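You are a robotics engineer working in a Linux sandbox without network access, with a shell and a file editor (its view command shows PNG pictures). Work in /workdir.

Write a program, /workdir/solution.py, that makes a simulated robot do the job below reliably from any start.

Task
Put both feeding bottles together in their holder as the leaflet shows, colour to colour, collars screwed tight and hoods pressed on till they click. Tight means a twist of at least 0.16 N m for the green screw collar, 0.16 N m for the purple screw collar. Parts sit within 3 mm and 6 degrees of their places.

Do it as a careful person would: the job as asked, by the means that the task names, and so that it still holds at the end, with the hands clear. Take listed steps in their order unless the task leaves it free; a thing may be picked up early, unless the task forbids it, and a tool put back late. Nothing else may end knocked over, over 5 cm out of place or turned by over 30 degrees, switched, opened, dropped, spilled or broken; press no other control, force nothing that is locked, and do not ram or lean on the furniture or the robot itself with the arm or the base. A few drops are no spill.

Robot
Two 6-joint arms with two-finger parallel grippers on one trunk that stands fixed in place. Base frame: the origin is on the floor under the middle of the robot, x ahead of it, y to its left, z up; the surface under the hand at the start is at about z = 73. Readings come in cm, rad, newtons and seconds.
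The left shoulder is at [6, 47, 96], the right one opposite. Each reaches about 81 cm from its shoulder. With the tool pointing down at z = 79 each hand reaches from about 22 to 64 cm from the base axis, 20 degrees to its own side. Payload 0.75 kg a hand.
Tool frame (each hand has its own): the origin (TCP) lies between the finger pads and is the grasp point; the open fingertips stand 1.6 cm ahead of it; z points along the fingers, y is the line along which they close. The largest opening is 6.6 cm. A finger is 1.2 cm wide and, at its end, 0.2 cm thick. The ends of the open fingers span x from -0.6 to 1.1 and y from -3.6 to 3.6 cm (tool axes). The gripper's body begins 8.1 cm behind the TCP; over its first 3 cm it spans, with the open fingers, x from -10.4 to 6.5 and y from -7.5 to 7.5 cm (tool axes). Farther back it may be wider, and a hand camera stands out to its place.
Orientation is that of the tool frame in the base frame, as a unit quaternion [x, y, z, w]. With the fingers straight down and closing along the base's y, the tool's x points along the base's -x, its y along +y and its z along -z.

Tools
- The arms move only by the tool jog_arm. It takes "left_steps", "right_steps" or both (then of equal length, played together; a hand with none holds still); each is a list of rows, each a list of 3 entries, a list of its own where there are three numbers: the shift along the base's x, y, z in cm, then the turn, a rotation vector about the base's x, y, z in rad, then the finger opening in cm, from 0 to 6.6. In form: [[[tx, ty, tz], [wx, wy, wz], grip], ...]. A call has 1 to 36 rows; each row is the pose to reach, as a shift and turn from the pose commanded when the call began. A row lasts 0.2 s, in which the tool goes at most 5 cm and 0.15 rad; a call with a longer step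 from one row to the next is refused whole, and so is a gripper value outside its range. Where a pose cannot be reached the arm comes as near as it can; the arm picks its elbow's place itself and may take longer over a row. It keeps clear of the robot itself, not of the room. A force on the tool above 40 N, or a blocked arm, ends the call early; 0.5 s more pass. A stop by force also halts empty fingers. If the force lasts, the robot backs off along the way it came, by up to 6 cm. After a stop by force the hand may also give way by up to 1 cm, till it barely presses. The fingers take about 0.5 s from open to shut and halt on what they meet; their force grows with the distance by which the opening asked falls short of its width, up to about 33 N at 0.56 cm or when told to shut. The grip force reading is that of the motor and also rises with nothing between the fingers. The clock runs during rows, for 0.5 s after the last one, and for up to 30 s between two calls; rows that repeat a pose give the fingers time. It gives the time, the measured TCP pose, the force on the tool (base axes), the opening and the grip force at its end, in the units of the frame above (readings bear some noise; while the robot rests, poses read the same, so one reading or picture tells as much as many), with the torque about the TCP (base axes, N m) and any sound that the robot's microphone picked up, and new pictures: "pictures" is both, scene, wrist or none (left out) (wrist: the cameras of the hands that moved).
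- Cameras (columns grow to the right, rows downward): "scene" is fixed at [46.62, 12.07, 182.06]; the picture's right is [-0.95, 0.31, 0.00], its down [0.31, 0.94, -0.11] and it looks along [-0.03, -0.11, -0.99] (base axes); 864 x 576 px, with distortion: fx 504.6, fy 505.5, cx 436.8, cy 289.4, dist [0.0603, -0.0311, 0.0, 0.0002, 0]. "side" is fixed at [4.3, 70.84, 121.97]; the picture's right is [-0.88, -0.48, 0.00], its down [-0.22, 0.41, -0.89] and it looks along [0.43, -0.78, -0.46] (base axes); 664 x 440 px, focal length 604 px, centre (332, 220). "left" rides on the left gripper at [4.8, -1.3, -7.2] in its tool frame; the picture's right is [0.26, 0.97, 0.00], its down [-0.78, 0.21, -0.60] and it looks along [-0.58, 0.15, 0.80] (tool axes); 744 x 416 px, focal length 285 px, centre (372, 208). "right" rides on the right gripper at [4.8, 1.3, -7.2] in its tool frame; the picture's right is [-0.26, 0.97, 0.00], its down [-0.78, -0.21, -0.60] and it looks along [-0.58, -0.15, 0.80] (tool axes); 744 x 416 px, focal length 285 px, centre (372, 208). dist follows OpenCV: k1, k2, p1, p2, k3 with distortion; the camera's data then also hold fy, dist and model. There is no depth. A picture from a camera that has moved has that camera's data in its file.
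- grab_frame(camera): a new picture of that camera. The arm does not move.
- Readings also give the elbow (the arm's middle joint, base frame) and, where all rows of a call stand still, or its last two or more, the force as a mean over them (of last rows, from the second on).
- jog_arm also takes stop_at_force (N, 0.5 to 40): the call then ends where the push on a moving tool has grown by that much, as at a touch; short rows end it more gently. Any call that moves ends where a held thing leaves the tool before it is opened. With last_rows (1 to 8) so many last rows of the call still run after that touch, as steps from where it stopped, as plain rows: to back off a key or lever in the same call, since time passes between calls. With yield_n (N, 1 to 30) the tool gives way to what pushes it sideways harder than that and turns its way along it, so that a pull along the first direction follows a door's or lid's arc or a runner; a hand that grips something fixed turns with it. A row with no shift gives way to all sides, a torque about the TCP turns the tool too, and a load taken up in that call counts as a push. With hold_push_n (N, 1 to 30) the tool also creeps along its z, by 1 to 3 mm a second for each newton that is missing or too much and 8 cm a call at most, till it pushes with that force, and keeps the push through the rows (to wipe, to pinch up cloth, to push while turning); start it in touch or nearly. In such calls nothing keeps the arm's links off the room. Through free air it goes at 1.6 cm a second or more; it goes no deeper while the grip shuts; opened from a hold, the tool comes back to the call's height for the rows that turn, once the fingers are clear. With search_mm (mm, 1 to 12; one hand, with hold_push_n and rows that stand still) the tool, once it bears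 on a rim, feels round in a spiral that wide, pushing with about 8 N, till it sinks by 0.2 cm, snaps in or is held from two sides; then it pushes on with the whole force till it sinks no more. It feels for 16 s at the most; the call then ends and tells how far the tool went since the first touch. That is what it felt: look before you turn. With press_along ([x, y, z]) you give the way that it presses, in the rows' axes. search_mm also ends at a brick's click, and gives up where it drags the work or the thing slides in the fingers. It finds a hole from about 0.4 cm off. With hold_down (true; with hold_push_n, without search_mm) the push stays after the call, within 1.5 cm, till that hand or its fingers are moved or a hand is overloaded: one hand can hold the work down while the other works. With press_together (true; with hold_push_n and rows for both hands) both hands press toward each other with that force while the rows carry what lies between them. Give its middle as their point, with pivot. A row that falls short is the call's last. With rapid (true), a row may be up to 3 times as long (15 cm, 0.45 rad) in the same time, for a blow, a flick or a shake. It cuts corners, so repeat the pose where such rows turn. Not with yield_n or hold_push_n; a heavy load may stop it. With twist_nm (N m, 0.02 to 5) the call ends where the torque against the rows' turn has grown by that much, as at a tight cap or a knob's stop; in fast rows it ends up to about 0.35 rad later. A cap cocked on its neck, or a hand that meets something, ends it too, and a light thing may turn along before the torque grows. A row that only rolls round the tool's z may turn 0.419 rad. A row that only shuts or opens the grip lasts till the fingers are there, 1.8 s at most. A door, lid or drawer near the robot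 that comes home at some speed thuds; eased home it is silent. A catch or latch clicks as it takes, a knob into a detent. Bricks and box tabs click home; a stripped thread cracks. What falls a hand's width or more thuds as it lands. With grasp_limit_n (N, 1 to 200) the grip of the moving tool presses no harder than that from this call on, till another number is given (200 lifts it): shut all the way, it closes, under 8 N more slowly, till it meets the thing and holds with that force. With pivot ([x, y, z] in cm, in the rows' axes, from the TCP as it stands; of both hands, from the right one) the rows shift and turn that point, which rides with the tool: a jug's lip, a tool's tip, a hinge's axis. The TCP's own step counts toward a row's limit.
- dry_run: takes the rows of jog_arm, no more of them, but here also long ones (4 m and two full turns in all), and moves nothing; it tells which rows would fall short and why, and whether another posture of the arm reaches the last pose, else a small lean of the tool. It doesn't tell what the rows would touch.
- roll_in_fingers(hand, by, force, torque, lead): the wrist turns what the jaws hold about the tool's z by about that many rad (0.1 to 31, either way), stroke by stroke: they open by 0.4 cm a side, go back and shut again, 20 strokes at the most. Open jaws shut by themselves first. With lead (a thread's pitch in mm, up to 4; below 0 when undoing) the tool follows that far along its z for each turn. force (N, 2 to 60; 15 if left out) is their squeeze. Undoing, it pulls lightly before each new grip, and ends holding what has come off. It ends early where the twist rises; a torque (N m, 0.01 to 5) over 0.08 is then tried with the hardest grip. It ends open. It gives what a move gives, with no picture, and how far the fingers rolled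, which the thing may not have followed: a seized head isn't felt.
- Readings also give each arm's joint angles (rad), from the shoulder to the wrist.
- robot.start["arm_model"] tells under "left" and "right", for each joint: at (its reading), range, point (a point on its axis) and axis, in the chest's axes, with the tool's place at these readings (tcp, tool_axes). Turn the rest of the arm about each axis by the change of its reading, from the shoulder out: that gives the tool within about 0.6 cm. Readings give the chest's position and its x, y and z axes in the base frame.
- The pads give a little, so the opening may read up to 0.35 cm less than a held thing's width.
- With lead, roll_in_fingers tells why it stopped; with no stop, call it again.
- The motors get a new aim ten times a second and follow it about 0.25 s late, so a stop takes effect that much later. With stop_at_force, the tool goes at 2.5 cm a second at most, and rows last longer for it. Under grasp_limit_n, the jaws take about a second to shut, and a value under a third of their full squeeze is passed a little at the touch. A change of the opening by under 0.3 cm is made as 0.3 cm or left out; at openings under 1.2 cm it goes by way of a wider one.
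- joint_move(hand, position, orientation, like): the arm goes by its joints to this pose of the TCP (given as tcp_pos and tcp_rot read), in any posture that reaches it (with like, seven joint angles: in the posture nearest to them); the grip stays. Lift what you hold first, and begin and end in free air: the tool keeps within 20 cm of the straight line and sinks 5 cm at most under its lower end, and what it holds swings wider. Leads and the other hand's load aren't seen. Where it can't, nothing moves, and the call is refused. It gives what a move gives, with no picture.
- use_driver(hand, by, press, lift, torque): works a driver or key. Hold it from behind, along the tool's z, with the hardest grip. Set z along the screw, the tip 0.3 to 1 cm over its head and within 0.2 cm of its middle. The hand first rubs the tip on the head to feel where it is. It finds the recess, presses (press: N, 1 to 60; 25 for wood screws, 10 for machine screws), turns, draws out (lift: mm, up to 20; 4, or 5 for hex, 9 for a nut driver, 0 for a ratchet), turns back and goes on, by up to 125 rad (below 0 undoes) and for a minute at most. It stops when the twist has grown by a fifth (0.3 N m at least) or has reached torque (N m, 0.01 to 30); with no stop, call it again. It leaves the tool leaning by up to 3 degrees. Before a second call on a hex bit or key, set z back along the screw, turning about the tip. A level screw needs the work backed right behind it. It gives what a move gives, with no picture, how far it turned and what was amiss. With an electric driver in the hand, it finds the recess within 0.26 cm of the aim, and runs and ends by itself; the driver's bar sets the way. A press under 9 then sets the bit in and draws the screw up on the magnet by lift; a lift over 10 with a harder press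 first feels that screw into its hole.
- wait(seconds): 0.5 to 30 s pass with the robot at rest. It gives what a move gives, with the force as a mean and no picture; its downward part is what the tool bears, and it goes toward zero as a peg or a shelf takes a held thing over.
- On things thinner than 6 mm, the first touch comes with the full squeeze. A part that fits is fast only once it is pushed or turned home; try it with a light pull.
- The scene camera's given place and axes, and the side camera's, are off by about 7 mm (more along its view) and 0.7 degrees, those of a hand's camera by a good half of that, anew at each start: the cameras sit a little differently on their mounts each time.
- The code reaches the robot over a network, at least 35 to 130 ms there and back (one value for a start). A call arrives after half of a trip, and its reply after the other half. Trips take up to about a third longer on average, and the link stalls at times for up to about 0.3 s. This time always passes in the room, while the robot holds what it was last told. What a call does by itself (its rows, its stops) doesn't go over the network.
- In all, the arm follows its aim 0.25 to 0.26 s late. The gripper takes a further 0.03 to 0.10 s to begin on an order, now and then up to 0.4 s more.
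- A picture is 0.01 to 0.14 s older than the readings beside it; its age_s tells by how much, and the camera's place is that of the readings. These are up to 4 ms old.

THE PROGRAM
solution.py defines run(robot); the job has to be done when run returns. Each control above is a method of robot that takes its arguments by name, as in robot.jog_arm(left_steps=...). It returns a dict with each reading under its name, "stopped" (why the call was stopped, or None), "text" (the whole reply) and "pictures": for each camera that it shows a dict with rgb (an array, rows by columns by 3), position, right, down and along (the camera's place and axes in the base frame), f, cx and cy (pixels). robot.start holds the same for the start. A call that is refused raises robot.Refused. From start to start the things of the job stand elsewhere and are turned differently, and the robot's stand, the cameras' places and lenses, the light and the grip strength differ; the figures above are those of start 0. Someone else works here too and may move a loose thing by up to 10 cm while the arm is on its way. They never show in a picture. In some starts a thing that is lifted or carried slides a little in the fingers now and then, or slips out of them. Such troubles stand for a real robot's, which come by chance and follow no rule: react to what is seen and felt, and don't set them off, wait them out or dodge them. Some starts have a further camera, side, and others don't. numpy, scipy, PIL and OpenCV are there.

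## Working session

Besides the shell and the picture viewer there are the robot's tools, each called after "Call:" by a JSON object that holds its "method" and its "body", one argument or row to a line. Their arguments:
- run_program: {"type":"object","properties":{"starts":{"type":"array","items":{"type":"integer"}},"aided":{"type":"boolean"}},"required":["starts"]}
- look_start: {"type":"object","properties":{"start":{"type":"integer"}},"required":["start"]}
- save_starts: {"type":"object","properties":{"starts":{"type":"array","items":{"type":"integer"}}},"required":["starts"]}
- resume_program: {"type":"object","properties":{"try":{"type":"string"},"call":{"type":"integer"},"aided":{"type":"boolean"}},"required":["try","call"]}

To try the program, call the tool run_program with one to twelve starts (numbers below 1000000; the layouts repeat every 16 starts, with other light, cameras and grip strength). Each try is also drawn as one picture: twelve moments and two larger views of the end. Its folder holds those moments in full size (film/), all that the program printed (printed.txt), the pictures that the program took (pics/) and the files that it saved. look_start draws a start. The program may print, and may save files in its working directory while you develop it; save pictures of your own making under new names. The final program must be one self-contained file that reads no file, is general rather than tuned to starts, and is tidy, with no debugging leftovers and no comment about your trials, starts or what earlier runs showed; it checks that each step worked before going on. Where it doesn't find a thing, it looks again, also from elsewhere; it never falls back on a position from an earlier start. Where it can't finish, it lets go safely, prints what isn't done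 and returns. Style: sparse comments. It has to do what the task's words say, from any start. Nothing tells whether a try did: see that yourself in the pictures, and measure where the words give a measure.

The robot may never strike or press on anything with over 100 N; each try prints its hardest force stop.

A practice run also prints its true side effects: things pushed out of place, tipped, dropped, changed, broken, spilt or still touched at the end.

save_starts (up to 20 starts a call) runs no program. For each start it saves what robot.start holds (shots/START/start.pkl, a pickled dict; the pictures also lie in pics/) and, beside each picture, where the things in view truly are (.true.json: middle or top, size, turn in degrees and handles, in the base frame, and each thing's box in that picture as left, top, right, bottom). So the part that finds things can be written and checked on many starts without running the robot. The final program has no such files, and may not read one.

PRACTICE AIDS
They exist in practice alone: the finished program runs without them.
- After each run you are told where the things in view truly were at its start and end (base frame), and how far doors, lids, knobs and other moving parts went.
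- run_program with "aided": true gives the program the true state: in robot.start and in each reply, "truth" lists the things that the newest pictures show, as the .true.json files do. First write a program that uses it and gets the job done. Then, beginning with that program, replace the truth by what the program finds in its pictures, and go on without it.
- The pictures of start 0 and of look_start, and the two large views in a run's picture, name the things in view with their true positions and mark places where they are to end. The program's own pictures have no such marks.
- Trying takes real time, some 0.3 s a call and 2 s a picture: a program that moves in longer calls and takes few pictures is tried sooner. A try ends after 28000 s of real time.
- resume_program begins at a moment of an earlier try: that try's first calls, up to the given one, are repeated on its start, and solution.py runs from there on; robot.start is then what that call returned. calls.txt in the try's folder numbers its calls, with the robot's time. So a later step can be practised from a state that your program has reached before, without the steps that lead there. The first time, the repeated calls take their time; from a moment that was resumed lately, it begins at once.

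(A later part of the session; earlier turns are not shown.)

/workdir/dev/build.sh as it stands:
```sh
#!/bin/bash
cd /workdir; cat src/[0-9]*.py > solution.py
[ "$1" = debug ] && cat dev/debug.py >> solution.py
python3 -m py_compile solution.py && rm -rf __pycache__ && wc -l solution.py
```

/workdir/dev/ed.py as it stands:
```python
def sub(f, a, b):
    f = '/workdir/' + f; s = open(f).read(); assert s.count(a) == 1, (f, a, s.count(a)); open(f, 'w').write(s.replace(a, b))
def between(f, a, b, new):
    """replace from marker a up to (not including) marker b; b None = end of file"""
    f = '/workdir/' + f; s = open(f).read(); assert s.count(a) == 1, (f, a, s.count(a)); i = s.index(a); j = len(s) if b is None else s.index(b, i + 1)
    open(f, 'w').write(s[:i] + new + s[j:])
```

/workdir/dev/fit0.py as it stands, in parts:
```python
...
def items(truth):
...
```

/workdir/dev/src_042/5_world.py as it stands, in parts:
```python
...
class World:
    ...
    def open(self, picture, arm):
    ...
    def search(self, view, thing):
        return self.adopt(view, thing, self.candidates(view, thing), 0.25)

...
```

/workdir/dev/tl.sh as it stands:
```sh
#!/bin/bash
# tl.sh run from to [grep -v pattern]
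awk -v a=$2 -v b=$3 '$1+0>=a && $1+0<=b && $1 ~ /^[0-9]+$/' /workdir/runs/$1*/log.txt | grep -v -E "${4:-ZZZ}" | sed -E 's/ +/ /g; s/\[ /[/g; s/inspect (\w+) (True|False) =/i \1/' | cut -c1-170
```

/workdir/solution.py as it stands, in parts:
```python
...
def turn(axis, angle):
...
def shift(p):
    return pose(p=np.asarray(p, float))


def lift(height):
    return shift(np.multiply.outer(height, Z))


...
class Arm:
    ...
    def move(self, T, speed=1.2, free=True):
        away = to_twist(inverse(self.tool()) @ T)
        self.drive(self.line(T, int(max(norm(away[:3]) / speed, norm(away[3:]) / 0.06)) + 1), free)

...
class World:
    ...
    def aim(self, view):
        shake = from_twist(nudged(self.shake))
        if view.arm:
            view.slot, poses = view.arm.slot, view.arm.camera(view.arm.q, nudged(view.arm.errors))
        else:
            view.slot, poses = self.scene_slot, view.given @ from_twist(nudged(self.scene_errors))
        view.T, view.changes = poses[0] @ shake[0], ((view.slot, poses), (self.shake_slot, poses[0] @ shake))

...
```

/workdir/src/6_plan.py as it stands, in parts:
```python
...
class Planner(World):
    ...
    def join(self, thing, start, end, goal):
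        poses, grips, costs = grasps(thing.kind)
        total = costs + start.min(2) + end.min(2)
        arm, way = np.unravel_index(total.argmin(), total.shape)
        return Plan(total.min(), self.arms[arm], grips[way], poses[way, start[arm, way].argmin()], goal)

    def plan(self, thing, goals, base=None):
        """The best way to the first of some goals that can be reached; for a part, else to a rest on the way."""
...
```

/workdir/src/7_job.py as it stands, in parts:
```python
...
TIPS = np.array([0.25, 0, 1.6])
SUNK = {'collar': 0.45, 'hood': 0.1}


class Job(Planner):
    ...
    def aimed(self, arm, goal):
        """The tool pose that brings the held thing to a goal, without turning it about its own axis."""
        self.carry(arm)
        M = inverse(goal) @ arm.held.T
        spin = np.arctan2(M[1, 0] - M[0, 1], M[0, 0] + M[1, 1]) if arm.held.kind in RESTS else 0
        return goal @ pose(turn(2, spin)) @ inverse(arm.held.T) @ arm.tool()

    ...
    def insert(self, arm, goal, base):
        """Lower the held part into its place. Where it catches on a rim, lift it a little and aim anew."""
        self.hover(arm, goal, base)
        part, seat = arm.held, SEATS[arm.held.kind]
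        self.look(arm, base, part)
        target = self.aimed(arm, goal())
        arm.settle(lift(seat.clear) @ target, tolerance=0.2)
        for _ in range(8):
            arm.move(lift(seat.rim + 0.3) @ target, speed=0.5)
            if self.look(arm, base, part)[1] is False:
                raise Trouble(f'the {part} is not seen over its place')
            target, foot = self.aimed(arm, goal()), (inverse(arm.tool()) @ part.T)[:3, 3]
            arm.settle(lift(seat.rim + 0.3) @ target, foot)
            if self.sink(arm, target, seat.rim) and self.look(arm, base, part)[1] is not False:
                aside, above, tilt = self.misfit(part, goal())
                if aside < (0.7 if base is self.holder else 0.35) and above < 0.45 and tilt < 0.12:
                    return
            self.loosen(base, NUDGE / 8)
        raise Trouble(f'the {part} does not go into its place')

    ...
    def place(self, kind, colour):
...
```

```bash
cd /workdir && python3 dev/sum.py 047; grep -n -E "plan pbot|insert|hover|sink" runs/047_start1041/log.txt | head -24 | cut -c1-150; echo; grep -h -E "plan [gp]bot" runs/04[057]_*/log.txt | grep -oE "tip[0-9.]+ lean[0-9]+" | sort | uniq -c | sort -rn | head -20
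```

```text
== 047_start1009 screwed [537, 539] snaps 2 domes 0 
  545 END cpu 91.909526588 robot time 886.1 
== 047_start1041 screwed [531, 553] snaps 2 domes 0 
  131 ADOPT pbot 1.0cm 16deg | 349 ADOPT gcol 6.0cm 176deg | 607 END cpu 97.492227873 robot time 946.9 
69: 48    > hover R None
75: 51    > sink R 0
77: 52    < sink R 0 = True 
108: 73   > insert L whol
109: 73    > hover L whol
124: 88    > sink L 2.25
131: 94    < sink L 2.25 = True 
160:104     plan pbot whol = plan(16.4 R tip4.6 lean115 goal[ 55.67 -40.86  75.5 ] tilt90) 
165:106     plan pbot whol = plan(16.2 R tip4.6 lean115 goal[ 55.67 -40.86  75.5 ] tilt90) 
179:122    > hover R None
185:126    > sink R 0
187:127    < sink R 0 = True 
199:133     plan pbot whol = plan(2.6 R tip6.3 lean30 goal[43.55 -6.   74.09] tilt0) 
204:135     plan pbot whol = plan(2.3 R tip6.3 lean30 goal[43.55 -6.   74.09] tilt0) 
217:144   > insert R whol
218:144    > hover R whol
233:155    > sink R 2.25
237:158    < sink R 2.25 = False 
243:164    > sink R 2.25
246:166    < sink R 2.25 = False 
252:171    > sink R 2.25
256:174    < sink R 2.25 = False 
262:180    > sink R 2.25
265:182    < sink R 2.25 = False 

     43 tip6.3 lean5
     12 tip6.3 lean10
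     10 tip6.3 lean15
      8 tip6.3 lean30
      7 tip4.6 lean115
      5 tip6.3 lean25
      3 tip4.6 lean105
      2 tip4.6 lean85
```

```bash
cd /workdir && dev/tl.sh 047_start1041 125 200 "move|travel|settle|pic[0-9]" | head -70
```

```text
125 i pbot True 0.67/0.82 tw[-0.05 0.35 0.61] at [55.84 -40.9 78.78] tilt 90.1 true [53.4, -46.2, 78.8] 90 err [7.3 1.78 -0.29]
126 > sink R 0
127 < sink R 0 = True 
127 > let_go R
128 jaws R 6.60 = w6.57 at [53.85 -45.87 76.1 ] F[-2.3 -0.1 0.9] M[0.04 -0.02 0.06] q5 2.53 lag 10
131 ADOPT pbot mark 0.56 [-0.94 0.35 -0.01 -5.14 -15.49 -0.23]
131 inspect pbot = True 0.09/1.00 tw[0.78 1.44 -0.2 ] at [54.91 -40.4 75.53] tilt 90.2 true [52.5, -45.7, 75.5] 90 err [7.7 1.51 0.12]
131 > pick pbot whol
133 i pbot True 0.85/0.93 tw[-0.33 0.08 -1.79] at [54.84 -40.38 75.52] tilt 91.1 true [52.5, -45.7, 75.5] 90 err [7.21 1.7 -0.85]
133 plan pbot whol = plan(2.6 R tip6.3 lean30 goal[43.55 -6. 74.09] tilt0) 
135 i pbot True 0.51/1.00 tw[-0.24 -0.68 1.33] at [54.86 -40.39 75.62] tilt 90.9 true [52.5, -45.7, 75.5] 90 err [7.19 1.66 0.33]
135 misfit pbot = (40.70 -3.97 1.59) 
135 plan pbot whol = plan(2.3 R tip6.3 lean30 goal[43.55 -6. 74.09] tilt0) 
138 i pbot True 0.50/0.97 tw[-0.41 -0.24 0.05] at [54.85 -40.4 75.63] tilt 90.9 true [52.5, -45.7, 75.5] 90 err [7.05 1.61 0.45]
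142 jaws R 0 200 = w4.92 at [52.42 -47.86 76.08] F[1.8 -1.2 2.4] M[0. 0.07 0.03] q5 -2.55 lag -4
144 i pbot True 0.47/0.92 tw[-0.85 0.25 -0.22] at [54.82 -40.4 78.44] tilt 90.7 true [52.6, -45.8, 78.4] 90 err [6. 2.46 -0.3 ]
144 < pick pbot whol = plan(2.3 R tip6.3 lean30 goal[43.55 -6. 74.09] tilt0) 
144 > insert R whol
144 > hover R whol
147 i whol True 0.81/0.36 tw[-0.54 0.15 0.27] at [41.85 -1.51 73. ] tilt 0.2 true [41.4, -1.7, 74.8] 0 err [4.53 1.96 -0.47]
147 i pbot True 0.68/0.86 tw[-0.97 0.46 0.16] at [37.33 -6.06 83.63] tilt 1.0 true [37.0, -6.2, 89.0] 1 err [4.27 1.33 0.27]
149 i whol True 0.82/0.31 tw[-0.01 0.49 0.45] at [41.85 -1.48 73.01] tilt 0.1 true [41.4, -1.7, 74.8] 0 err [4.55 2.18 -0.44]
149 i pbot True 0.58/0.92 tw[0.09 -0.29 -0.44] at [43.37 -6.2 78.25] tilt 1.0 true [43.0, -6.3, 83.6] 1 err [4.42 1.57 0.45]
152 i whol True 0.81/0.31 tw[-0.12 0.17 0.33] at [41.85 -1.48 73.01] tilt 0.1 true [41.4, -1.7, 74.8] 0 err [4.48 2.22 -0.41]
152 i pbot True 0.52/0.92 tw[0.31 -0.44 -0.22] at [43.58 -6.05 76.7 ] tilt 0.3 true [43.1, -6.1, 82.2] 1 err [4.9 0.73 -0.98]
155 > sink R 2.25
158 < sink R 2.25 = False 
160 i whol True 0.79/0.31 tw[-0.14 0.15 0.12] at [41.84 -1.47 73.01] tilt 0.1 true [41.4, -1.7, 74.8] 0 err [4.37 2.3 -0.4 ]
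160 i pbot True 0.49/0.92 tw[0.08 -0.09 0.3 ] at [43.75 -6.01 76.7 ] tilt 0.4 true [43.3, -6.0, 82.2] 1 err [4.51 0.34 -1.02]
164 > sink R 2.25
166 < sink R 2.25 = False 
168 i whol True 0.81/0.30 tw[-0. 0.28 0.27] at [41.83 -1.45 73.01] tilt 0.1 true [41.4, -1.7, 74.8] 0 err [4.31 2.48 -0.39]
168 i pbot True 0.52/0.92 tw[0.12 -0.07 -0.17] at [43.68 -5.83 76.82] tilt 0.2 true [43.2, -5.9, 82.3] 1 err [4.62 0.76 -0.77]
171 > sink R 2.25
174 < sink R 2.25 = False 
176 i whol True 0.84/0.31 tw[-0.02 -0.04 0.18] at [41.83 -1.46 73.01] tilt 0.1 true [41.4, -1.7, 74.8] 0 err [4.26 2.48 -0.38]
176 i pbot True 0.52/0.92 tw[0.03 0.1 0.02] at [43.47 -6.01 76.79] tilt 0.1 true [43.0, -6.1, 82.3] 1 err [4.77 0.97 -1.12]
180 > sink R 2.25
182 < sink R 2.25 = False 
184 i whol True 0.81/0.31 tw[-0.05 -0.07 0.09] at [41.82 -1.46 73.01] tilt 0.1 true [41.4, -1.7, 74.8] 0 err [4.19 2.44 -0.37]
184 i pbot True 0.51/0.92 tw[0.08 -0.02 0.09] at [43.36 -6.01 76.51] tilt 0.6 true [42.9, -6.0, 82.0] 1 err [5.08 0.26 -0.94]
187 > sink R 2.25
193 < sink R 2.25 = True 
194 i whol True 0.83/0.30 tw[-0.07 -0.12 0.18] at [41.81 -1.46 73.01] tilt 0.1 true [41.4, -1.6, 74.8] 0 err [4.12 1.41 -0.36]
194 i pbot True 0.50/0.89 tw[0.1 -0.11 -0.01] at [43.56 -6.13 74.07] tilt 0.4 true [43.0, -6.1, 79.5] 1 err [5.49 0.04 -0.34]
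194 misfit pbot = (0.16 -0.06 0.01) 
194 > let_go R
195 jaws R 6.60 = w6.6 at [43.33 -6.55 81.78] F[0. 0.6 1.8] M[-0.05 0.04 0.01] q5 1.75 lag 1
196 > seated R pbot purple
197 i whol True 0.78/0.46 tw[0.11 -0.19 0.38] at [41.81 -1.47 73.02] tilt 0.1 true [41.4, -1.6, 74.8] 0 err [4.13 1.38 -0.34]
197 i pbot True 0.49/0.88 tw[-0.44 0.69 0.27] at [43.56 -6.09 74.1 ] tilt 0.8 true [43.0, -6.1, 79.5] 0 err [5.08 0.69 -0.05]
199 i whol True 0.80/0.42 tw[0.27 -0.07 0.61] at [41.81 -1.47 73.02] tilt 0.1 true [41.4, -1.6, 74.8] 0 err [4.13 1.37 -0.33]
199 i pbot True 0.55/0.77 tw[-0.49 0.91 -0.66] at [43.55 -6.04 74.14] tilt 0.5 true [43.0, -6.1, 79.5] 0 err [5.09 0.95 0.41]
199 misfit pbot = (0.06 0.01 0.01) 
199 misfit pbot = (0.06 0.00 0.00) 
199 < seated R pbot purple = True 
199 > place vent green
199 > arrived bven green
199 misfit bven = (39.26 -4.72 0.01) 
199 < arrived bven green = False 
```

```bash
cd /workdir && cat > dev/t_sinks.py <<'E'
import glob,re,sys,collections
R=collections.defaultdict(list)
for f in sorted(sum((glob.glob(f'/workdir/runs/{r}_*/log.txt') for r in sys.argv[1:]),[])):
    cur=None;plan=''
    for l in open(f):
        m=re.search(r'< pick (\w+).*(tip[\d.]+ lean\d+)',l)
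        if m: plan=(m[1],m[2])
        if '> insert' in l: cur=[]; R[plan[0][1:]].append((f.split('/')[-2],plan[1],cur))
        if '> hover' in l and 'None' in l: cur=None
        m=re.search(r'< sink \w [\d.]+ = (\w+)',l)
        if m and cur is not None: cur.append(m[1][0])
for k,v in R.items():
    print(k,sorted(collections.Counter(len(c) for *_,c in v).items()),[(r,p,''.join(c)) for r,p,c in v if len(c)>2])
print([(r[-4:],p,''.join(c)) for r,p,c in R['bot'] if int(p.split('lean')[1])>=20])
E
python3 dev/t_sinks.py 036 037 039 040 042 043 045 047; sed -n '/^SHAPES/,/^}/p' src/2_shapes.py
```

```text
bot [(0, 14), (1, 55), (2, 6), (3, 2), (4, 1), (5, 2), (7, 1)] [('036_start113', 'tip6.3 lean30', 'FFFFT'), ('036_start22', 'tip6.3 lean10', 'FFT'), ('037_start100', 'tip6.3 lean20', 'FFFT'), ('040_start209', 'tip6.3 lean30', 'FFFFFFT'), ('040_start212', 'tip6.3 lean25', 'FFT'), ('047_start1041', 'tip6.3 lean30', 'FFFFT')]
ven [(0, 7), (1, 64)] []
tea [(0, 7), (1, 56), (2, 6), (3, 3)] [('036_start113', 'tip0.55 lean10', 'FFT'), ('043_start307', 'tip0.55 lean15', 'FFT'), ('047_start1041', 'tip0.55 lean15', 'FTT')]
col [(0, 7), (1, 51), (2, 11), (3, 4)] [('036_start113', 'tip0.35 lean10', 'FFT'), ('037_start100', 'tip0.35 lean25', 'FFT'), ('040_start204', 'tip0.35 lean15', 'FFT'), ('045_start103', 'tip0.35 lean15', 'FFT')]
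hoo [(0, 6), (1, 50), (2, 11), (3, 2), (4, 2), (6, 1), (8, 1)] [('040_start212', 'tip0.4 lean5', 'FFFT'), ('040_start215', 'tip0.4 lean5', 'FFFFFFFT'), ('042_start303', 'tip0.4 lean10', 'FFT'), ('043_start310', 'tip0.4 lean10', 'FFFFFT'), ('045_start103', 'tip0.4 lean5', 'FFFT'), ('047_start1009', 'tip0.4 lean10', 'FFT')]
[('t104', 'tip6.3 lean25', 'T'), ('t113', 'tip6.3 lean30', 'FFFFT'), ('t100', 'tip6.3 lean20', 'FFFT'), ('t100', 'tip6.3 lean35', 'FT'), ('t101', 'tip6.3 lean20', 'FT'), ('t105', 'tip6.3 lean20', 'T'), ('t106', 'tip6.3 lean30', 'T'), ('1009', 'tip6.3 lean30', ''), ('1009', 'tip6.3 lean30', ''), ('1009', 'tip6.3 lean30', 'T'), ('t209', 'tip6.3 lean30', 'FFFFFFT'), ('t212', 'tip6.3 lean25', 'FFT'), ('t212', 'tip6.3 lean30', 'T'), ('t213', 'tip6.3 lean25', 'T'), ('t305', 'tip6.3 lean40', ''), ('t308', 'tip6.3 lean20', 'T'), ('t309', 'tip6.3 lean55', 'T'), ('1009', 'tip6.3 lean30', 'T'), ('1041', 'tip6.3 lean30', 'FFFFT')]
SHAPES = {
    'bottle': Lathe([(0, 0), (2.45, 0.05), (2.5, 8.37), (2.04, 9.16), (1.97, 10.8), (1.72, 10.8), (1.66, 9.2),
                     (2.45, 8.3), (2.45, 0.2), (0, 0.2)], creases=(4, 8),
                    bands=[(2.5, 0.36, -1), (2.5, 1.13, 1), (2.5, 7.15, -1), (2.5, 8.15, 1)]),
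    'vent': Lathe([(0, 0), (0.41, 0), (0.41, 6.6), (1.47, 6.6), (1.62, 7.2), (1.95, 7.2), (1.95, 7.45), (0.58, 7.45),
                   (0.58, 8.8), (0, 8.8)], creases=(8,)),
    'teat': Lathe([(0, 0), (1.925, 0), (1.925, 0.22), (1.48, 0.22), (1.42, 1.44), (1.185, 1.94), (0.81, 2.25), (0.54, 2.44),
                   (0.61, 3.33), (0.51, 3.76), (0.28, 3.94), (0, 4)]),
    'collar': Lathe([(1.55, 2.0), (2.1, 2.0), (2.1, 0), (2.51, 0), (2.52, 1.96), (2.05, 1.96), (2.05, 2.52), (1.85, 2.65),
                     (1.55, 2.65), (1.55, 2.0)], creases=(2, 8)),
    'hood': Lathe([(0, 4), (1.4, 3.7), (2.15, 1.9), (2.15, 0), (2.47, 0), (2.48, 2.09), (1.54, 3.93), (0.92, 4.24),
                   (0, 4.27)], creases=(3, 5, 6)),
    'ring': Lathe([(0, 1), (3.1, 1), (3.1, 3.5), (2.85, 3.5), (2.58, 3.22), (2.58, 1), (0, 1)], creases=(5,)),
    'peg': Lathe([(0, 0.8), (1, 0.8), (1, 3.8), (0.5, 3.8), (0.5, 1), (0, 1)]),
    'plate': Slab(18.95, 8.47, 0.9, 0.45),
    'board': Slab(20, 21, 0.71, 0.25),
    'card': Slab(29.7, 42, 0, 0, low=-0.3),
    'prop': Slab(19.3, 42, 6, 0),
    'stand': Slab(45, 130, 85, 0),
}
```

```bash
cd /workdir && PYTHONPATH=dev python3 - <<'E'
from ed import *
sub('src/7_job.py','''"""Lower the held part into its place. Where it catches on a rim, lift it a little and aim anew."""''',
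 '''"""Lower the held part into its place. Where it catches on a rim, aim anew, and then feel round the aim."""''')
sub('src/7_job.py',"""        for _ in range(8):
            arm.move(lift(seat.rim + 0.3) @ target, speed=0.5)
""","""        for offset in PROBES:
            arm.move(lift(seat.rim + 0.3) @ target, speed=0.5)
""")
sub('src/7_job.py',"target, foot = self.aimed(arm, goal()), (inverse","target, foot = shift(offset) @ self.aimed(arm, goal()), (inverse")
sub('src/7_job.py',"SUNK = {'collar': 0.45, 'hood': 0.1}\n","SUNK = {'collar': 0.45, 'hood': 0.1}\nPROBES = np.r_[np.zeros((2, 3)), 0.15 * turn(2, 2.4 * np.arange(6)) @ X]\n")
E
dev/build.sh debug; python3 -c "
import solution as s; print(s.PROBES.round(2))"; rm -rf __pycache__ log.txt
```

```text
1803 solution.py
[[ 0.    0.    0.  ]
 [ 0.    0.    0.  ]
 [ 0.15  0.    0.  ]
 [-0.11  0.1   0.  ]
 [ 0.01 -0.15  0.  ]
 [ 0.09  0.12  0.  ]
 [-0.15 -0.03  0.  ]
 [ 0.13 -0.08  0.  ]]
```

Call:
{"method": "run_program", "body": {
  "starts": [1041,209,215,113,310,103],
  "aided": true
}}

```text
start 1041: the program ran to its end; ended at 945 s after 613 calls; force stops 0; side effects: none; picture: runs/048_start1041/film.png
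truly, at the start (base frame, cm): twin bottle holder middle [41.4, -4.6, 74.8], turned -50.0 degrees; green banded bottle middle [49.3, 30.1, 79.2], turned -50.0 degrees; blue vent tube middle [42.2, 42.0, 77.4], turned 108.0 degrees; amber teat middle [58.0, 28.2, 75.8], turned -7.0 degrees; purple banded bottle middle [66.7, -25.8, 75.5], turned 101.0 degrees; blue vent tube middle [63.0, -44.4, 77.4], turned 100.0 degrees; amber teat middle [36.9, -20.9, 75.6], turned -91.0 degrees; green screw collar middle [37.9, 23.8, 75.0], turned -17.0 degrees; green teat hood middle [55.1, 41.9, 75.1], turned 128.0 degrees; purple screw collar middle [33.1, -29.3, 74.3], turned 165.0 degrees; purple teat hood middle [41.7, -36.1, 75.9], turned 125.0 degrees; green bottle board middle [48.9, 25.5, 74.9], turned -88.0 degrees; purple bottle board middle [49.0, -28.4, 74.9], turned -85.0 degrees
truly, at the end (base frame, cm): twin bottle holder middle [41.5, -1.6, 74.8], turned -70.0 degrees; green banded bottle middle [39.8, 2.9, 79.5], turned -125.0 degrees; blue vent tube middle [39.8, 2.9, 82.1], turned 47.0 degrees; amber teat middle [39.7, 2.9, 87.2], turned -64.0 degrees; purple banded bottle middle [43.1, -6.1, 79.5], turned 150.0 degrees; blue vent tube middle [43.1, -6.1, 82.1], turned 128.0 degrees; amber teat middle [43.1, -6.1, 87.2], turned 63.0 degrees; green screw collar middle [39.8, 2.9, 85.0], turned -104.0 degrees; green teat hood middle [39.8, 2.9, 88.0], turned 57.0 degrees; purple screw collar middle [43.1, -6.1, 85.0], turned -109.0 degrees; purple teat hood middle [43.1, -6.1, 88.0], turned 172.0 degrees; purple bottle board middle [49.0, -28.4, 74.9], turned -85.0 degrees

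start 209: the program ran to its end; ended at 1037 s after 674 calls; force stops 0; side effects: none; picture: runs/048_start209/film.png
truly, at the start (base frame, cm): twin bottle holder middle [41.4, -4.6, 74.8], turned -50.0 degrees; green banded bottle middle [49.3, 30.1, 79.2], turned -50.0 degrees; blue vent tube middle [42.2, 42.0, 77.4], turned 108.0 degrees; amber teat middle [58.0, 28.2, 75.8], turned -7.0 degrees; purple banded bottle middle [66.7, -25.8, 75.5], turned 101.0 degrees; blue vent tube middle [63.0, -44.4, 77.4], turned 100.0 degrees; amber teat middle [36.9, -20.9, 75.6], turned -91.0 degrees; green screw collar middle [37.9, 23.8, 75.0], turned -17.0 degrees; green teat hood middle [55.1, 41.9, 75.1], turned 128.0 degrees; purple screw collar middle [33.1, -29.3, 74.3], turned 165.0 degrees; purple teat hood middle [41.7, -36.1, 75.9], turned 125.0 degrees; purple bottle board middle [49.0, -28.4, 74.9], turned -85.0 degrees; green bottle board middle [48.9, 25.5, 74.9], turned -88.0 degrees
truly, at the end (base frame, cm): twin bottle holder middle [41.8, -1.5, 74.8], turned -69.0 degrees; green banded bottle middle [40.1, 2.9, 79.5], turned -140.0 degrees; blue vent tube middle [40.1, 2.9, 82.1], turned 19.0 degrees; amber teat middle [43.6, -5.9, 87.2], turned -65.0 degrees; purple banded bottle middle [43.5, -5.9, 79.5], turned 133.0 degrees; blue vent tube middle [43.6, -5.9, 82.1], turned 109.0 degrees; amber teat middle [40.2, 2.9, 87.2], turned 131.0 degrees; green screw collar middle [40.1, 2.9, 85.0], turned -123.0 degrees; green teat hood middle [40.1, 2.9, 88.0], turned 57.0 degrees; purple screw collar middle [43.5, -5.9, 85.0], turned 155.0 degrees; purple teat hood middle [43.5, -5.9, 88.0], turned 174.0 degrees; purple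 bottle board middle [49.0, -28.4, 74.9], turned -85.0 degrees

start 215: the program ran to its end; ended at 975 s after 624 calls; force stops 0; side effects: none; picture: runs/048_start215/film.png
truly, at the start (base frame, cm): twin bottle holder middle [50.6, -10.2, 74.8], turned -92.0 degrees; green banded bottle middle [58.1, 13.3, 79.2], turned -92.0 degrees; blue vent tube middle [38.4, 30.7, 77.4], turned 96.0 degrees; amber teat middle [54.3, 20.8, 75.8], turned 8.0 degrees; purple banded bottle middle [54.7, -49.2, 79.2], turned 85.0 degrees; blue vent tube middle [55.6, -31.4, 78.2], turned 40.0 degrees; amber teat middle [33.5, -26.5, 75.0], turned 142.0 degrees; green screw collar middle [37.1, 14.1, 74.8], turned -14.0 degrees; green teat hood middle [52.0, 31.1, 75.1], turned -134.0 degrees; purple screw collar middle [65.9, -45.6, 74.3], turned -141.0 degrees; purple teat hood middle [34.4, -37.1, 75.1], turned -41.0 degrees; purple bottle board middle [49.5, -41.0, 74.9], turned -90.0 degrees; green bottle board middle [49.3, 15.1, 74.9], turned -94.0 degrees
truly, at the end (base frame, cm): twin bottle holder middle [41.7, -6.9, 74.8], turned -62.0 degrees; green banded bottle middle [39.5, -2.7, 79.5], turned -161.0 degrees; blue vent tube middle [39.5, -2.6, 82.1], turned -156.0 degrees; amber teat middle [39.4, -2.6, 87.2], turned -65.0 degrees; purple banded bottle middle [44.0, -11.2, 79.5], turned 138.0 degrees; blue vent tube middle [44.0, -11.2, 82.1], turned 61.0 degrees; amber teat middle [43.9, -11.2, 87.2], turned 147.0 degrees; green screw collar middle [39.5, -2.7, 85.0], turned -144.0 degrees; green teat hood middle [39.5, -2.7, 87.9], turned 118.0 degrees; purple screw collar middle [44.0, -11.2, 85.0], turned 69.0 degrees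; purple teat hood middle [44.0, -11.2, 88.0], turned -104.0 degrees; purple bottle board middle [49.5, -41.0, 74.9], turned -90.0 degrees

start 113: the program ran to its end; ended at 998 s after 656 calls; force stops 0; side effects: none; picture: runs/048_start113/film.png
truly, at the start (base frame, cm): twin bottle holder middle [41.4, -4.6, 74.8], turned -50.0 degrees; green banded bottle middle [49.3, 30.1, 79.2], turned -50.0 degrees; blue vent tube middle [42.2, 42.0, 77.4], turned 108.0 degrees; amber teat middle [58.0, 28.2, 75.8], turned -7.0 degrees; purple banded bottle middle [66.7, -25.8, 75.5], turned 101.0 degrees; blue vent tube middle [63.0, -44.4, 77.4], turned 100.0 degrees; amber teat middle [36.9, -20.9, 75.6], turned -91.0 degrees; green screw collar middle [37.9, 23.8, 75.0], turned -17.0 degrees; green teat hood middle [55.1, 41.9, 75.1], turned 128.0 degrees; purple screw collar middle [33.1, -29.3, 74.3], turned 165.0 degrees; purple teat hood middle [41.7, -36.1, 75.9], turned 125.0 degrees; green bottle board middle [48.9, 25.5, 74.9], turned -88.0 degrees; purple bottle board middle [49.0, -28.4, 74.9], turned -85.0 degrees
truly, at the end (base frame, cm): twin bottle holder middle [41.5, -1.2, 74.8], turned -69.0 degrees; green banded bottle middle [39.7, 3.3, 79.5], turned -124.0 degrees; blue vent tube middle [39.6, 3.3, 82.1], turned 32.0 degrees; amber teat middle [39.6, 3.3, 87.2], turned -68.0 degrees; purple banded bottle middle [43.3, -5.6, 79.5], turned 154.0 degrees; blue vent tube middle [43.3, -5.6, 82.1], turned 140.0 degrees; amber teat middle [43.3, -5.6, 87.2], turned 122.0 degrees; green screw collar middle [39.7, 3.3, 85.0], turned -117.0 degrees; green teat hood middle [39.7, 3.3, 88.0], turned 74.0 degrees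; purple screw collar middle [43.3, -5.6, 85.0], turned -166.0 degrees; purple teat hood middle [43.3, -5.6, 88.0], turned 165.0 degrees; purple bottle board middle [49.0, -28.4, 74.9], turned -85.0 degrees

start 310: the program ran to its end; ended at 973 s after 621 calls; force stops 0; side effects: none; picture: runs/048_start310/film.png
truly, at the start (base frame, cm): twin bottle holder middle [41.2, -19.8, 74.8], turned -18.0 degrees; green banded bottle middle [54.5, 22.0, 79.2], turned -90.0 degrees; blue vent tube middle [56.9, 30.3, 77.4], turned 0.0 degrees; amber teat middle [47.4, 17.8, 75.8], turned -96.0 degrees; purple banded bottle middle [58.2, -37.7, 79.2], turned -113.0 degrees; blue vent tube middle [40.4, -32.2, 78.2], turned 156.0 degrees; amber teat middle [56.1, -55.8, 75.0], turned 105.0 degrees; green screw collar middle [41.8, 28.5, 74.8], turned -134.0 degrees; green teat hood middle [34.7, 16.1, 75.1], turned -79.0 degrees; purple screw collar middle [44.5, -47.4, 75.1], turned 7.0 degrees; purple teat hood middle [35.0, -44.2, 75.1], turned -80.0 degrees; green bottle board middle [48.5, 17.0, 74.9], turned -90.0 degrees; purple bottle board middle [50.2, -40.7, 74.9], turned -89.0 degrees
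truly, at the end (base frame, cm): twin bottle holder middle [43.1, -6.1, 74.8], turned -47.0 degrees; green banded bottle middle [39.8, -2.6, 79.5], turned -164.0 degrees; blue vent tube middle [39.9, -2.7, 82.1], turned -73.0 degrees; amber teat middle [39.8, -2.6, 87.2], turned 174.0 degrees; purple banded bottle middle [46.5, -9.6, 79.5], turned -116.0 degrees; blue vent tube middle [46.5, -9.6, 82.1], turned 135.0 degrees; amber teat middle [46.5, -9.7, 87.2], turned 143.0 degrees; green screw collar middle [39.8, -2.6, 85.0], turned -150.0 degrees; green teat hood middle [39.8, -2.6, 87.9], turned 40.0 degrees; purple screw collar middle [46.5, -9.6, 85.0], turned 138.0 degrees; purple teat hood middle [46.5, -9.6, 88.0], turned -173.0 degrees; purple bottle board middle [50.2, -40.7, 74.9], turned -89.0 degrees

start 103: the program ran to its end; ended at 892 s after 541 calls; force stops 0; side effects: none; picture: runs/048_start103/film.png
truly, at the start (base frame, cm): twin bottle holder middle [50.6, -10.2, 74.8], turned -92.0 degrees; green banded bottle middle [58.1, 13.3, 79.2], turned -92.0 degrees; blue vent tube middle [38.4, 30.7, 77.4], turned 96.0 degrees; amber teat middle [54.3, 20.8, 75.8], turned 8.0 degrees; purple banded bottle middle [54.7, -49.2, 79.2], turned 85.0 degrees; blue vent tube middle [55.6, -31.4, 78.2], turned 40.0 degrees; amber teat middle [33.5, -26.5, 75.0], turned 142.0 degrees; green screw collar middle [37.1, 14.1, 74.8], turned -14.0 degrees; green teat hood middle [52.0, 31.1, 75.1], turned -134.0 degrees; purple screw collar middle [65.9, -45.6, 74.3], turned -141.0 degrees; purple teat hood middle [34.4, -37.1, 75.1], turned -41.0 degrees; purple bottle board middle [49.5, -41.0, 74.9], turned -90.0 degrees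; green bottle board middle [49.3, 15.1, 74.9], turned -94.0 degrees; feeding bottle leaflet middle [77.7, -9.2, 86.3], turned -75.0 degrees
truly, at the end (base frame, cm): twin bottle holder middle [41.8, -6.9, 74.8], turned -63.0 degrees; green banded bottle middle [39.5, -2.7, 79.5], turned 25.0 degrees; blue vent tube middle [39.5, -2.7, 82.1], turned 64.0 degrees; amber teat middle [39.6, -2.7, 87.2], turned 113.0 degrees; purple banded bottle middle [44.0, -11.2, 79.5], turned 138.0 degrees; blue vent tube middle [43.9, -11.1, 82.1], turned 66.0 degrees; amber teat middle [44.0, -11.1, 87.2], turned 152.0 degrees; green screw collar middle [39.5, -2.7, 85.0], turned 56.0 degrees; green teat hood middle [39.5, -2.7, 87.9], turned 118.0 degrees; purple screw collar middle [44.0, -11.2, 85.0], turned 66.0 degrees; purple teat hood middle [44.0, -11.2, 88.0], turned 91.0 degrees; purple bottle board middle [49.5, -41.0, 74.9], turned -90.0 degrees
```

```bash
cd /workdir && python3 dev/sum.py 048; python3 dev/t_sinks.py 048
```

```text
== 048_start103 screwed [555, 534] snaps 2 domes 0 
  56 > find gbot | 541 END cpu 93.634040797 robot time 891.8 
== 048_start113 screwed [550, 534] snaps 2 domes 1 
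  656 END cpu 90.004695725 robot time 997.6 
== 048_start209 screwed [540, 534] snaps 2 domes 0 
  284 > find atea | 288 ADOPT atea 0.6cm 172deg | 343 ADOPT atea 4.5cm 5deg | 343 !amber teat cannot be brought to its place as it is held | 674 END cpu 98.743416755 robot time 1037.2 
== 048_start215 screwed [564, 547] snaps 2 domes 0 
  624 END cpu 87.73858513799999 robot time 974.6 
== 048_start310 screwed [556, 534] snaps 2 domes 0 
  239 ADOPT atea 1.5cm 4deg | 241 ADOPT atea 1.3cm 12deg | 432 ADOPT pcol 5.4cm 0deg | 621 END cpu 85.820210852 robot time 972.7 
== 048_start1041 screwed [534, 532] snaps 2 domes 0 
  613 END cpu 88.2061437 robot time 944.8 
bot [(1, 9), (2, 1), (6, 1), (7, 1)] [('048_start113', 'tip6.3 lean30', 'FFFFFFT'), ('048_start209', 'tip6.3 lean30', 'FFFFFT')]
ven [(1, 11), (2, 1)] []
tea [(0, 1), (1, 10), (3, 1), (4, 1)] [('048_start113', 'tip0.55 lean10', 'FTT'), ('048_start215', 'tip0.55 lean0', 'TTTT')]
col [(1, 8), (2, 4)] []
hoo [(1, 6), (2, 4), (3, 2)] [('048_start215', 'tip0.4 lean5', 'FFT'), ('048_start310', 'tip0.4 lean15', 'FFT')]
[('1041', 'tip6.3 lean30', 'T'), ('t113', 'tip6.3 lean30', 'FFFFFFT'), ('t209', 'tip6.3 lean30', 'FFFFFT')]
```

```bash
cd /workdir && for s in 113 209; do n=$(grep -E "< pick pbot.*lean30" runs/048_start$s/log.txt | awk '{print $1}' | head -1); echo == $s $n; dev/tl.sh 048_start$s $n $((n+75)) "travel|pic[0-9]|> sink|move" | cut -c1-125 | sed -E 's/ tw\[[^]]*\]//' | head -40; done; grep -A12 "> sink R 2.25" runs/048_start113/log.txt | grep -E "move|sink" | head -12 | cut -c1-110
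```

```text
== 113 131
131 i pbot True 0.46/0.91 at [55.69 -40.82 78.74] tilt 90.4 true [52.9, -46.2, 78.6] 89 err [10.1 2.83 
131 < pick pbot whol = plan(2.3 R tip6.3 lean30 goal[43.73 -5.42 74.09] tilt0) 
131 > insert R whol
131 > hover R whol
134 i whol True 0.72/0.35 at [41.95 -0.95 73. ] tilt 0.1 true [41.5, -1.3, 74.8] 0 err [4.57 3.51 -0.51]
134 i pbot True 0.68/0.91 at [52.87 -5.17 78.59] tilt 0.7 true [52.4, -5.6, 84.0] 1 err [4.8 3.64 -0.07]
136 i whol True 0.91/0.23 at [41.94 -0.96 73. ] tilt 0.1 true [41.5, -1.3, 74.8] 0 err [4.46 3.45 -0.52
136 i pbot True 0.54/0.92 at [43.33 -5.53 78.42] tilt 1.2 true [42.8, -5.7, 83.9] 0 err [5.85 2.63 -0.82]
137 settle R = miss [-1. -0.67 -1.28 -0.94 -0.3 -0.29] F-3
139 i whol True 0.81/0.21 at [41.94 -0.96 73. ] tilt 0.1 true [41.5, -1.3, 74.8] 0 err [4.45 3.44 -0.52]
139 i pbot True 0.57/0.93 at [43.65 -5.51 76.77] tilt 0.1 true [43.1, -5.7, 82.2] 1 err [5.59 1.81 -0.35
140 settle R = miss [-0.36 -0.84 0. 0.32 -0. -0.14] F1
142 < sink R 2.25 = False 
144 i whol True 0.84/0.20 at [41.95 -0.95 73. ] tilt 0.1 true [41.5, -1.3, 74.8] 0 err [4.48 3.49 -0.52]
144 i pbot True 0.57/0.93 at [43.62 -5.52 76.61] tilt 0.8 true [43.1, -5.7, 82.0] 1 err [5.82 2.13 0.11]
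145 settle R = miss [-0.16 -0.13 0.8 0.07 0.23 0.64] F-2
148 < sink R 2.25 = False 
150 i whol True 0.83/0.20 at [41.94 -0.96 73. ] tilt 0.1 true [41.5, -1.3, 74.8] 0 err [4.44 3.47 -0.52]
150 i pbot True 0.58/0.93 at [43.57 -5.57 76.54] tilt 0.7 true [43.1, -5.8, 82.0] 1 err [5.31 2.56 -0.63
158 settle R = miss [-0.58 0.45 1.24 -0.08 -0.17 -0.43] F-0
160 < sink R 2.25 = False 
162 i whol True 0.87/0.21 at [41.94 -0.96 73. ] tilt 0.1 true [41.5, -1.3, 74.8] 0 err [4.42 3.45 -0.52]
162 i pbot True 0.58/0.93 at [43.82 -5.33 76.61] tilt 0.3 true [43.3, -5.5, 82.1] 1 err [5.24 1.95 -0.86]
168 settle R = miss [0.31 0.08 1.38 -0.22 0.28 1.01] F-2
170 < sink R 2.25 = False 
172 i whol True 0.81/0.21 at [41.94 -0.95 73. ] tilt 0.1 true [41.5, -1.3, 74.8] 0 err [4.39 3.48 -0.51]
172 i pbot True 0.60/0.93 at [43.6 -5.38 76.72] tilt 0.1 true [43.1, -5.6, 82.2] 1 err [5.06 2.25 -0.84]
177 settle R = miss [-0.19 0.52 -0.07 -0.42 -0.41 -0.48] F-1
179 < sink R 2.25 = False 
181 i whol True 0.89/0.20 at [41.93 -0.96 73. ] tilt 0.1 true [41.5, -1.3, 74.8] 0 err [4.35 3.46 -0.5 ]
181 i pbot True 0.60/0.93 at [43.69 -5.63 76.58] tilt 0.3 true [43.2, -5.8, 82.0] 1 err [5.16 1.88 -0.24]
189 settle R = miss [1.72 -0.71 0.66 0.79 -0.38 0. ] F2
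191 < sink R 2.25 = False 
193 i whol True 0.83/0.22 at [41.94 -0.95 73. ] tilt 0.1 true [41.5, -1.2, 74.8] 0 err [4.46 2.49 -0.49]
193 i pbot True 0.56/0.93 at [43.77 -5.31 76.76] tilt 0.3 true [43.2, -5.5, 82.2] 1 err [5.86 2.04 -0.43]
197 settle R = miss [0.01 0.37 -1.12 -0.26 0.03 0.48] F1
203 < sink R 2.25 = True 
204 i whol True 0.76/0.17 at [41.94 -0.93 73. ] tilt 0.1 true [41.5, -1.2, 74.8] 0 err [4.44 2.68 -0.51]
204 i pbot True 0.52/0.93 at [43.66 -5.48 74.08] tilt 0.1 true [43.1, -5.7, 79.5] 1 err [5.71 2.28 -0.19]
204 misfit pbot = (0.09 -0.02 0.00) 
== 209 135
135 i pbot True 0.36/0.94 at [55.66 -40.77 78.54] tilt 90.7 true [53.3, -46.0, 78.5] 90 err [7.06 0.88 
135 < pick pbot whol = plan(2.3 R tip6.3 lean30 goal[43.9 -5.96 74.09] tilt0) 
135 > insert R whol
135 > hover R whol
138 i whol True 0.72/0.38 at [42.23 -1.45 73. ] tilt 0.1 true [41.7, -1.6, 74.8] 0 err [5.35 1.51 -0.45]
138 i pbot True 0.61/0.93 at [52.52 -5.73 77.99] tilt 1.0 true [52.1, -5.8, 83.4] 1 err [5.18 0.65 -0.14]
140 i whol True 0.79/0.27 at [42.23 -1.46 73.01] tilt 0.1 true [41.7, -1.6, 74.8] 0 err [5.35 1.43 -0.45]
140 i pbot True 0.45/0.93 at [43.78 -5.98 78.66] tilt 0.3 true [43.2, -6.0, 84.1] 1 err [5.6 -0.04 -0.36
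140 settle R = miss [-1.68 -0.7 0.5 0.33 -0.25 -0. ] F-2
142 i whol True 0.76/0.27 at [42.23 -1.46 73.01] tilt 0.1 true [41.7, -1.6, 74.8] 0 err [5.36 1.39 -0.44]
142 i pbot True 0.44/0.93 at [43.97 -6. 76.74] tilt 0.4 true [43.4, -6.0, 82.2] 0 err [5.79 0.34 -0.62]
149 settle R = miss [-0.13 0.15 0.9 -0.08 0.09 0.98] F-2
151 < sink R 2.25 = False 
153 i whol True 0.79/0.26 at [42.23 -1.48 73.01] tilt 0.1 true [41.7, -1.6, 74.8] 0 err [5.32 1.21 -0.43
153 i pbot True 0.44/0.93 at [43.73 -6.2 76.5 ] tilt 0.5 true [43.2, -6.2, 81.9] 0 err [5.48 0.41 0.01]
158 settle R = miss [-0.45 -0.47 -0.15 0.14 -0.1 -0.36] F-3
160 < sink R 2.25 = False 
162 i whol True 0.81/0.28 at [42.23 -1.49 73.01] tilt 0.1 true [41.7, -1.6, 74.8] 0 err [5.27 1.16 -0.42
162 i pbot True 0.44/0.93 at [43.84 -5.89 76.86] tilt 0.2 true [43.3, -5.9, 82.3] 0 err [5.41 0.2 -0.35]
164 settle R = miss [-0.45 0. -1.41 -0.33 -0.11 -0.12] F1
166 < sink R 2.25 = False 
168 i whol True 0.83/0.28 at [42.24 -1.49 73.01] tilt 0.1 true [41.7, -1.6, 74.8] 0 err [5.41 1.14 -0.41]
168 i pbot True 0.42/0.93 at [44.03 -5.76 76.68] tilt 0.5 true [43.5, -5.7, 82.1] 0 err [5.42 -0.17 -0.18]
176 settle R = miss [-0.33 1.25 -0.57 0.17 0.05 0.51] F-3
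178 < sink R 2.25 = False 
180 i whol True 0.83/0.27 at [42.25 -1.48 73.01] tilt 0.1 true [41.7, -1.6, 74.8] 0 err [5.51 1.2 -0.4 ]
180 i pbot True 0.44/0.93 at [43.78 -5.82 76.8 ] tilt 0.2 true [43.3, -5.8, 82.3] 0 err [4.96 0.01 -1.02
184 settle R = miss [-0.31 1.23 1.29 -0.53 -0.27 0.39] F-2
186 < sink R 2.25 = False 
188 i whol True 0.80/0.27 at [42.25 -1.49 73.01] tilt 0.1 true [41.7, -1.6, 74.8] 0 err [5.48 1.13 -0.39
188 i pbot True 0.43/0.94 at [43.95 -6.03 77.05] tilt 0.6 true [43.4, -6.1, 82.5] 1 err [5.07 0.41 -0.51]
193 settle R = miss [-0.43 -1.21 0.12 0.58 -0.22 -0.4 ] F-2
199 < sink R 2.25 = True 
200 i whol True 0.79/0.23 at [42.26 -1.47 73.01] tilt 0.1 true [41.7, -1.5, 74.8] 0 err [5.64 0.29 -0.38]
200 i pbot True 0.49/0.89 at [44.04 -6.12 74.03] tilt 1.2 true [43.4, -5.9, 79.5] 0 err [6.08 -1.14 -0.6
200 misfit pbot = (0.09 -0.09 0.02) 
200 > let_go R
201 jaws R 6.60 = w6.6 at [44.26 -6.8 81.69] F[-0.1 -1. 0.5] M[-0.03 0.02 -0.06] q5 1.53 lag -5
202 > seated R pbot purple
203 i whol True 0.74/0.39 at [42.28 -1.47 73.01] tilt 0.1 true [41.7, -1.5, 74.8] 0 err [5.79 0.37 -0.35]
140    > sink R 2.25
141      move R =  miss [ 0.66 -0.56  0.29  0.12  0.11 -0.12] F1
142      move R =  miss [ 1.31 -0.66  3.93  0.13 -0.25  0.01] F6
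142    < sink R 2.25 = False 
143     move R =  miss [ 0.08 -0.72 -0.86 -0.25  0.45  0.08] F-2
145    > sink R 2.25
146      move R =  miss [ 1.1   0.2   0.16  0.1   0.09 -0.06] F4
147      move R =  miss [ 1.2  -1.51  3.15  0.48  0.01  0.06] F7
148      move R =  miss [ 1.25 -1.67  7.15  0.39  0.13 -0.16] F10
148    < sink R 2.25 = False 
149     move R =  miss [-0.32 -1.76 -1.3  -0.14  0.5  -0.11] F-3
158    > sink R 2.25
```

```bash
cd /workdir && dev/build.sh && cp solution.py dev/solution_049.py && grep -c -E "pickle|truth|imwrite|LOGF" solution.py; grep -n "#" solution.py | grep -v -- "-----"
```

```text
1688 solution.py
0
303:            # Wood is redder than white in warm light, and less yellow than bamboo.
313:        # Above the table's skyline any brown may be a teat in the shade.
326:        dark |= (self.light < 0.42) & (norm(chroma - WOOD / 2) < 0.1)  # The fingers take on the table's brown.
471:        finest = max(2, 0.13 * scale) if thing.kind == 'bottle' else 2  # Clear plastic has soft edges from close by.
509:        # Friction acts as play: command minus reading = centre + direction * half width.
907:        margin = {'leaflet': 5, 'bottle': 2}.get(thing.kind, -(thing.kind in RESTS))  # The floor, too, is white.
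979:# A grip: height of the fingertips on the part, width there, opening before it, force, range of lean, cost.
990:# A seat: height of the part's foot over its base, of the narrow passage over the seat, and of free air.
1264:            self.parts['hood', thing.colour].T = None  # It may have been mistaken for the collar.
1329:            # What lies deeper than the seat is another part that has been fitted already.
```

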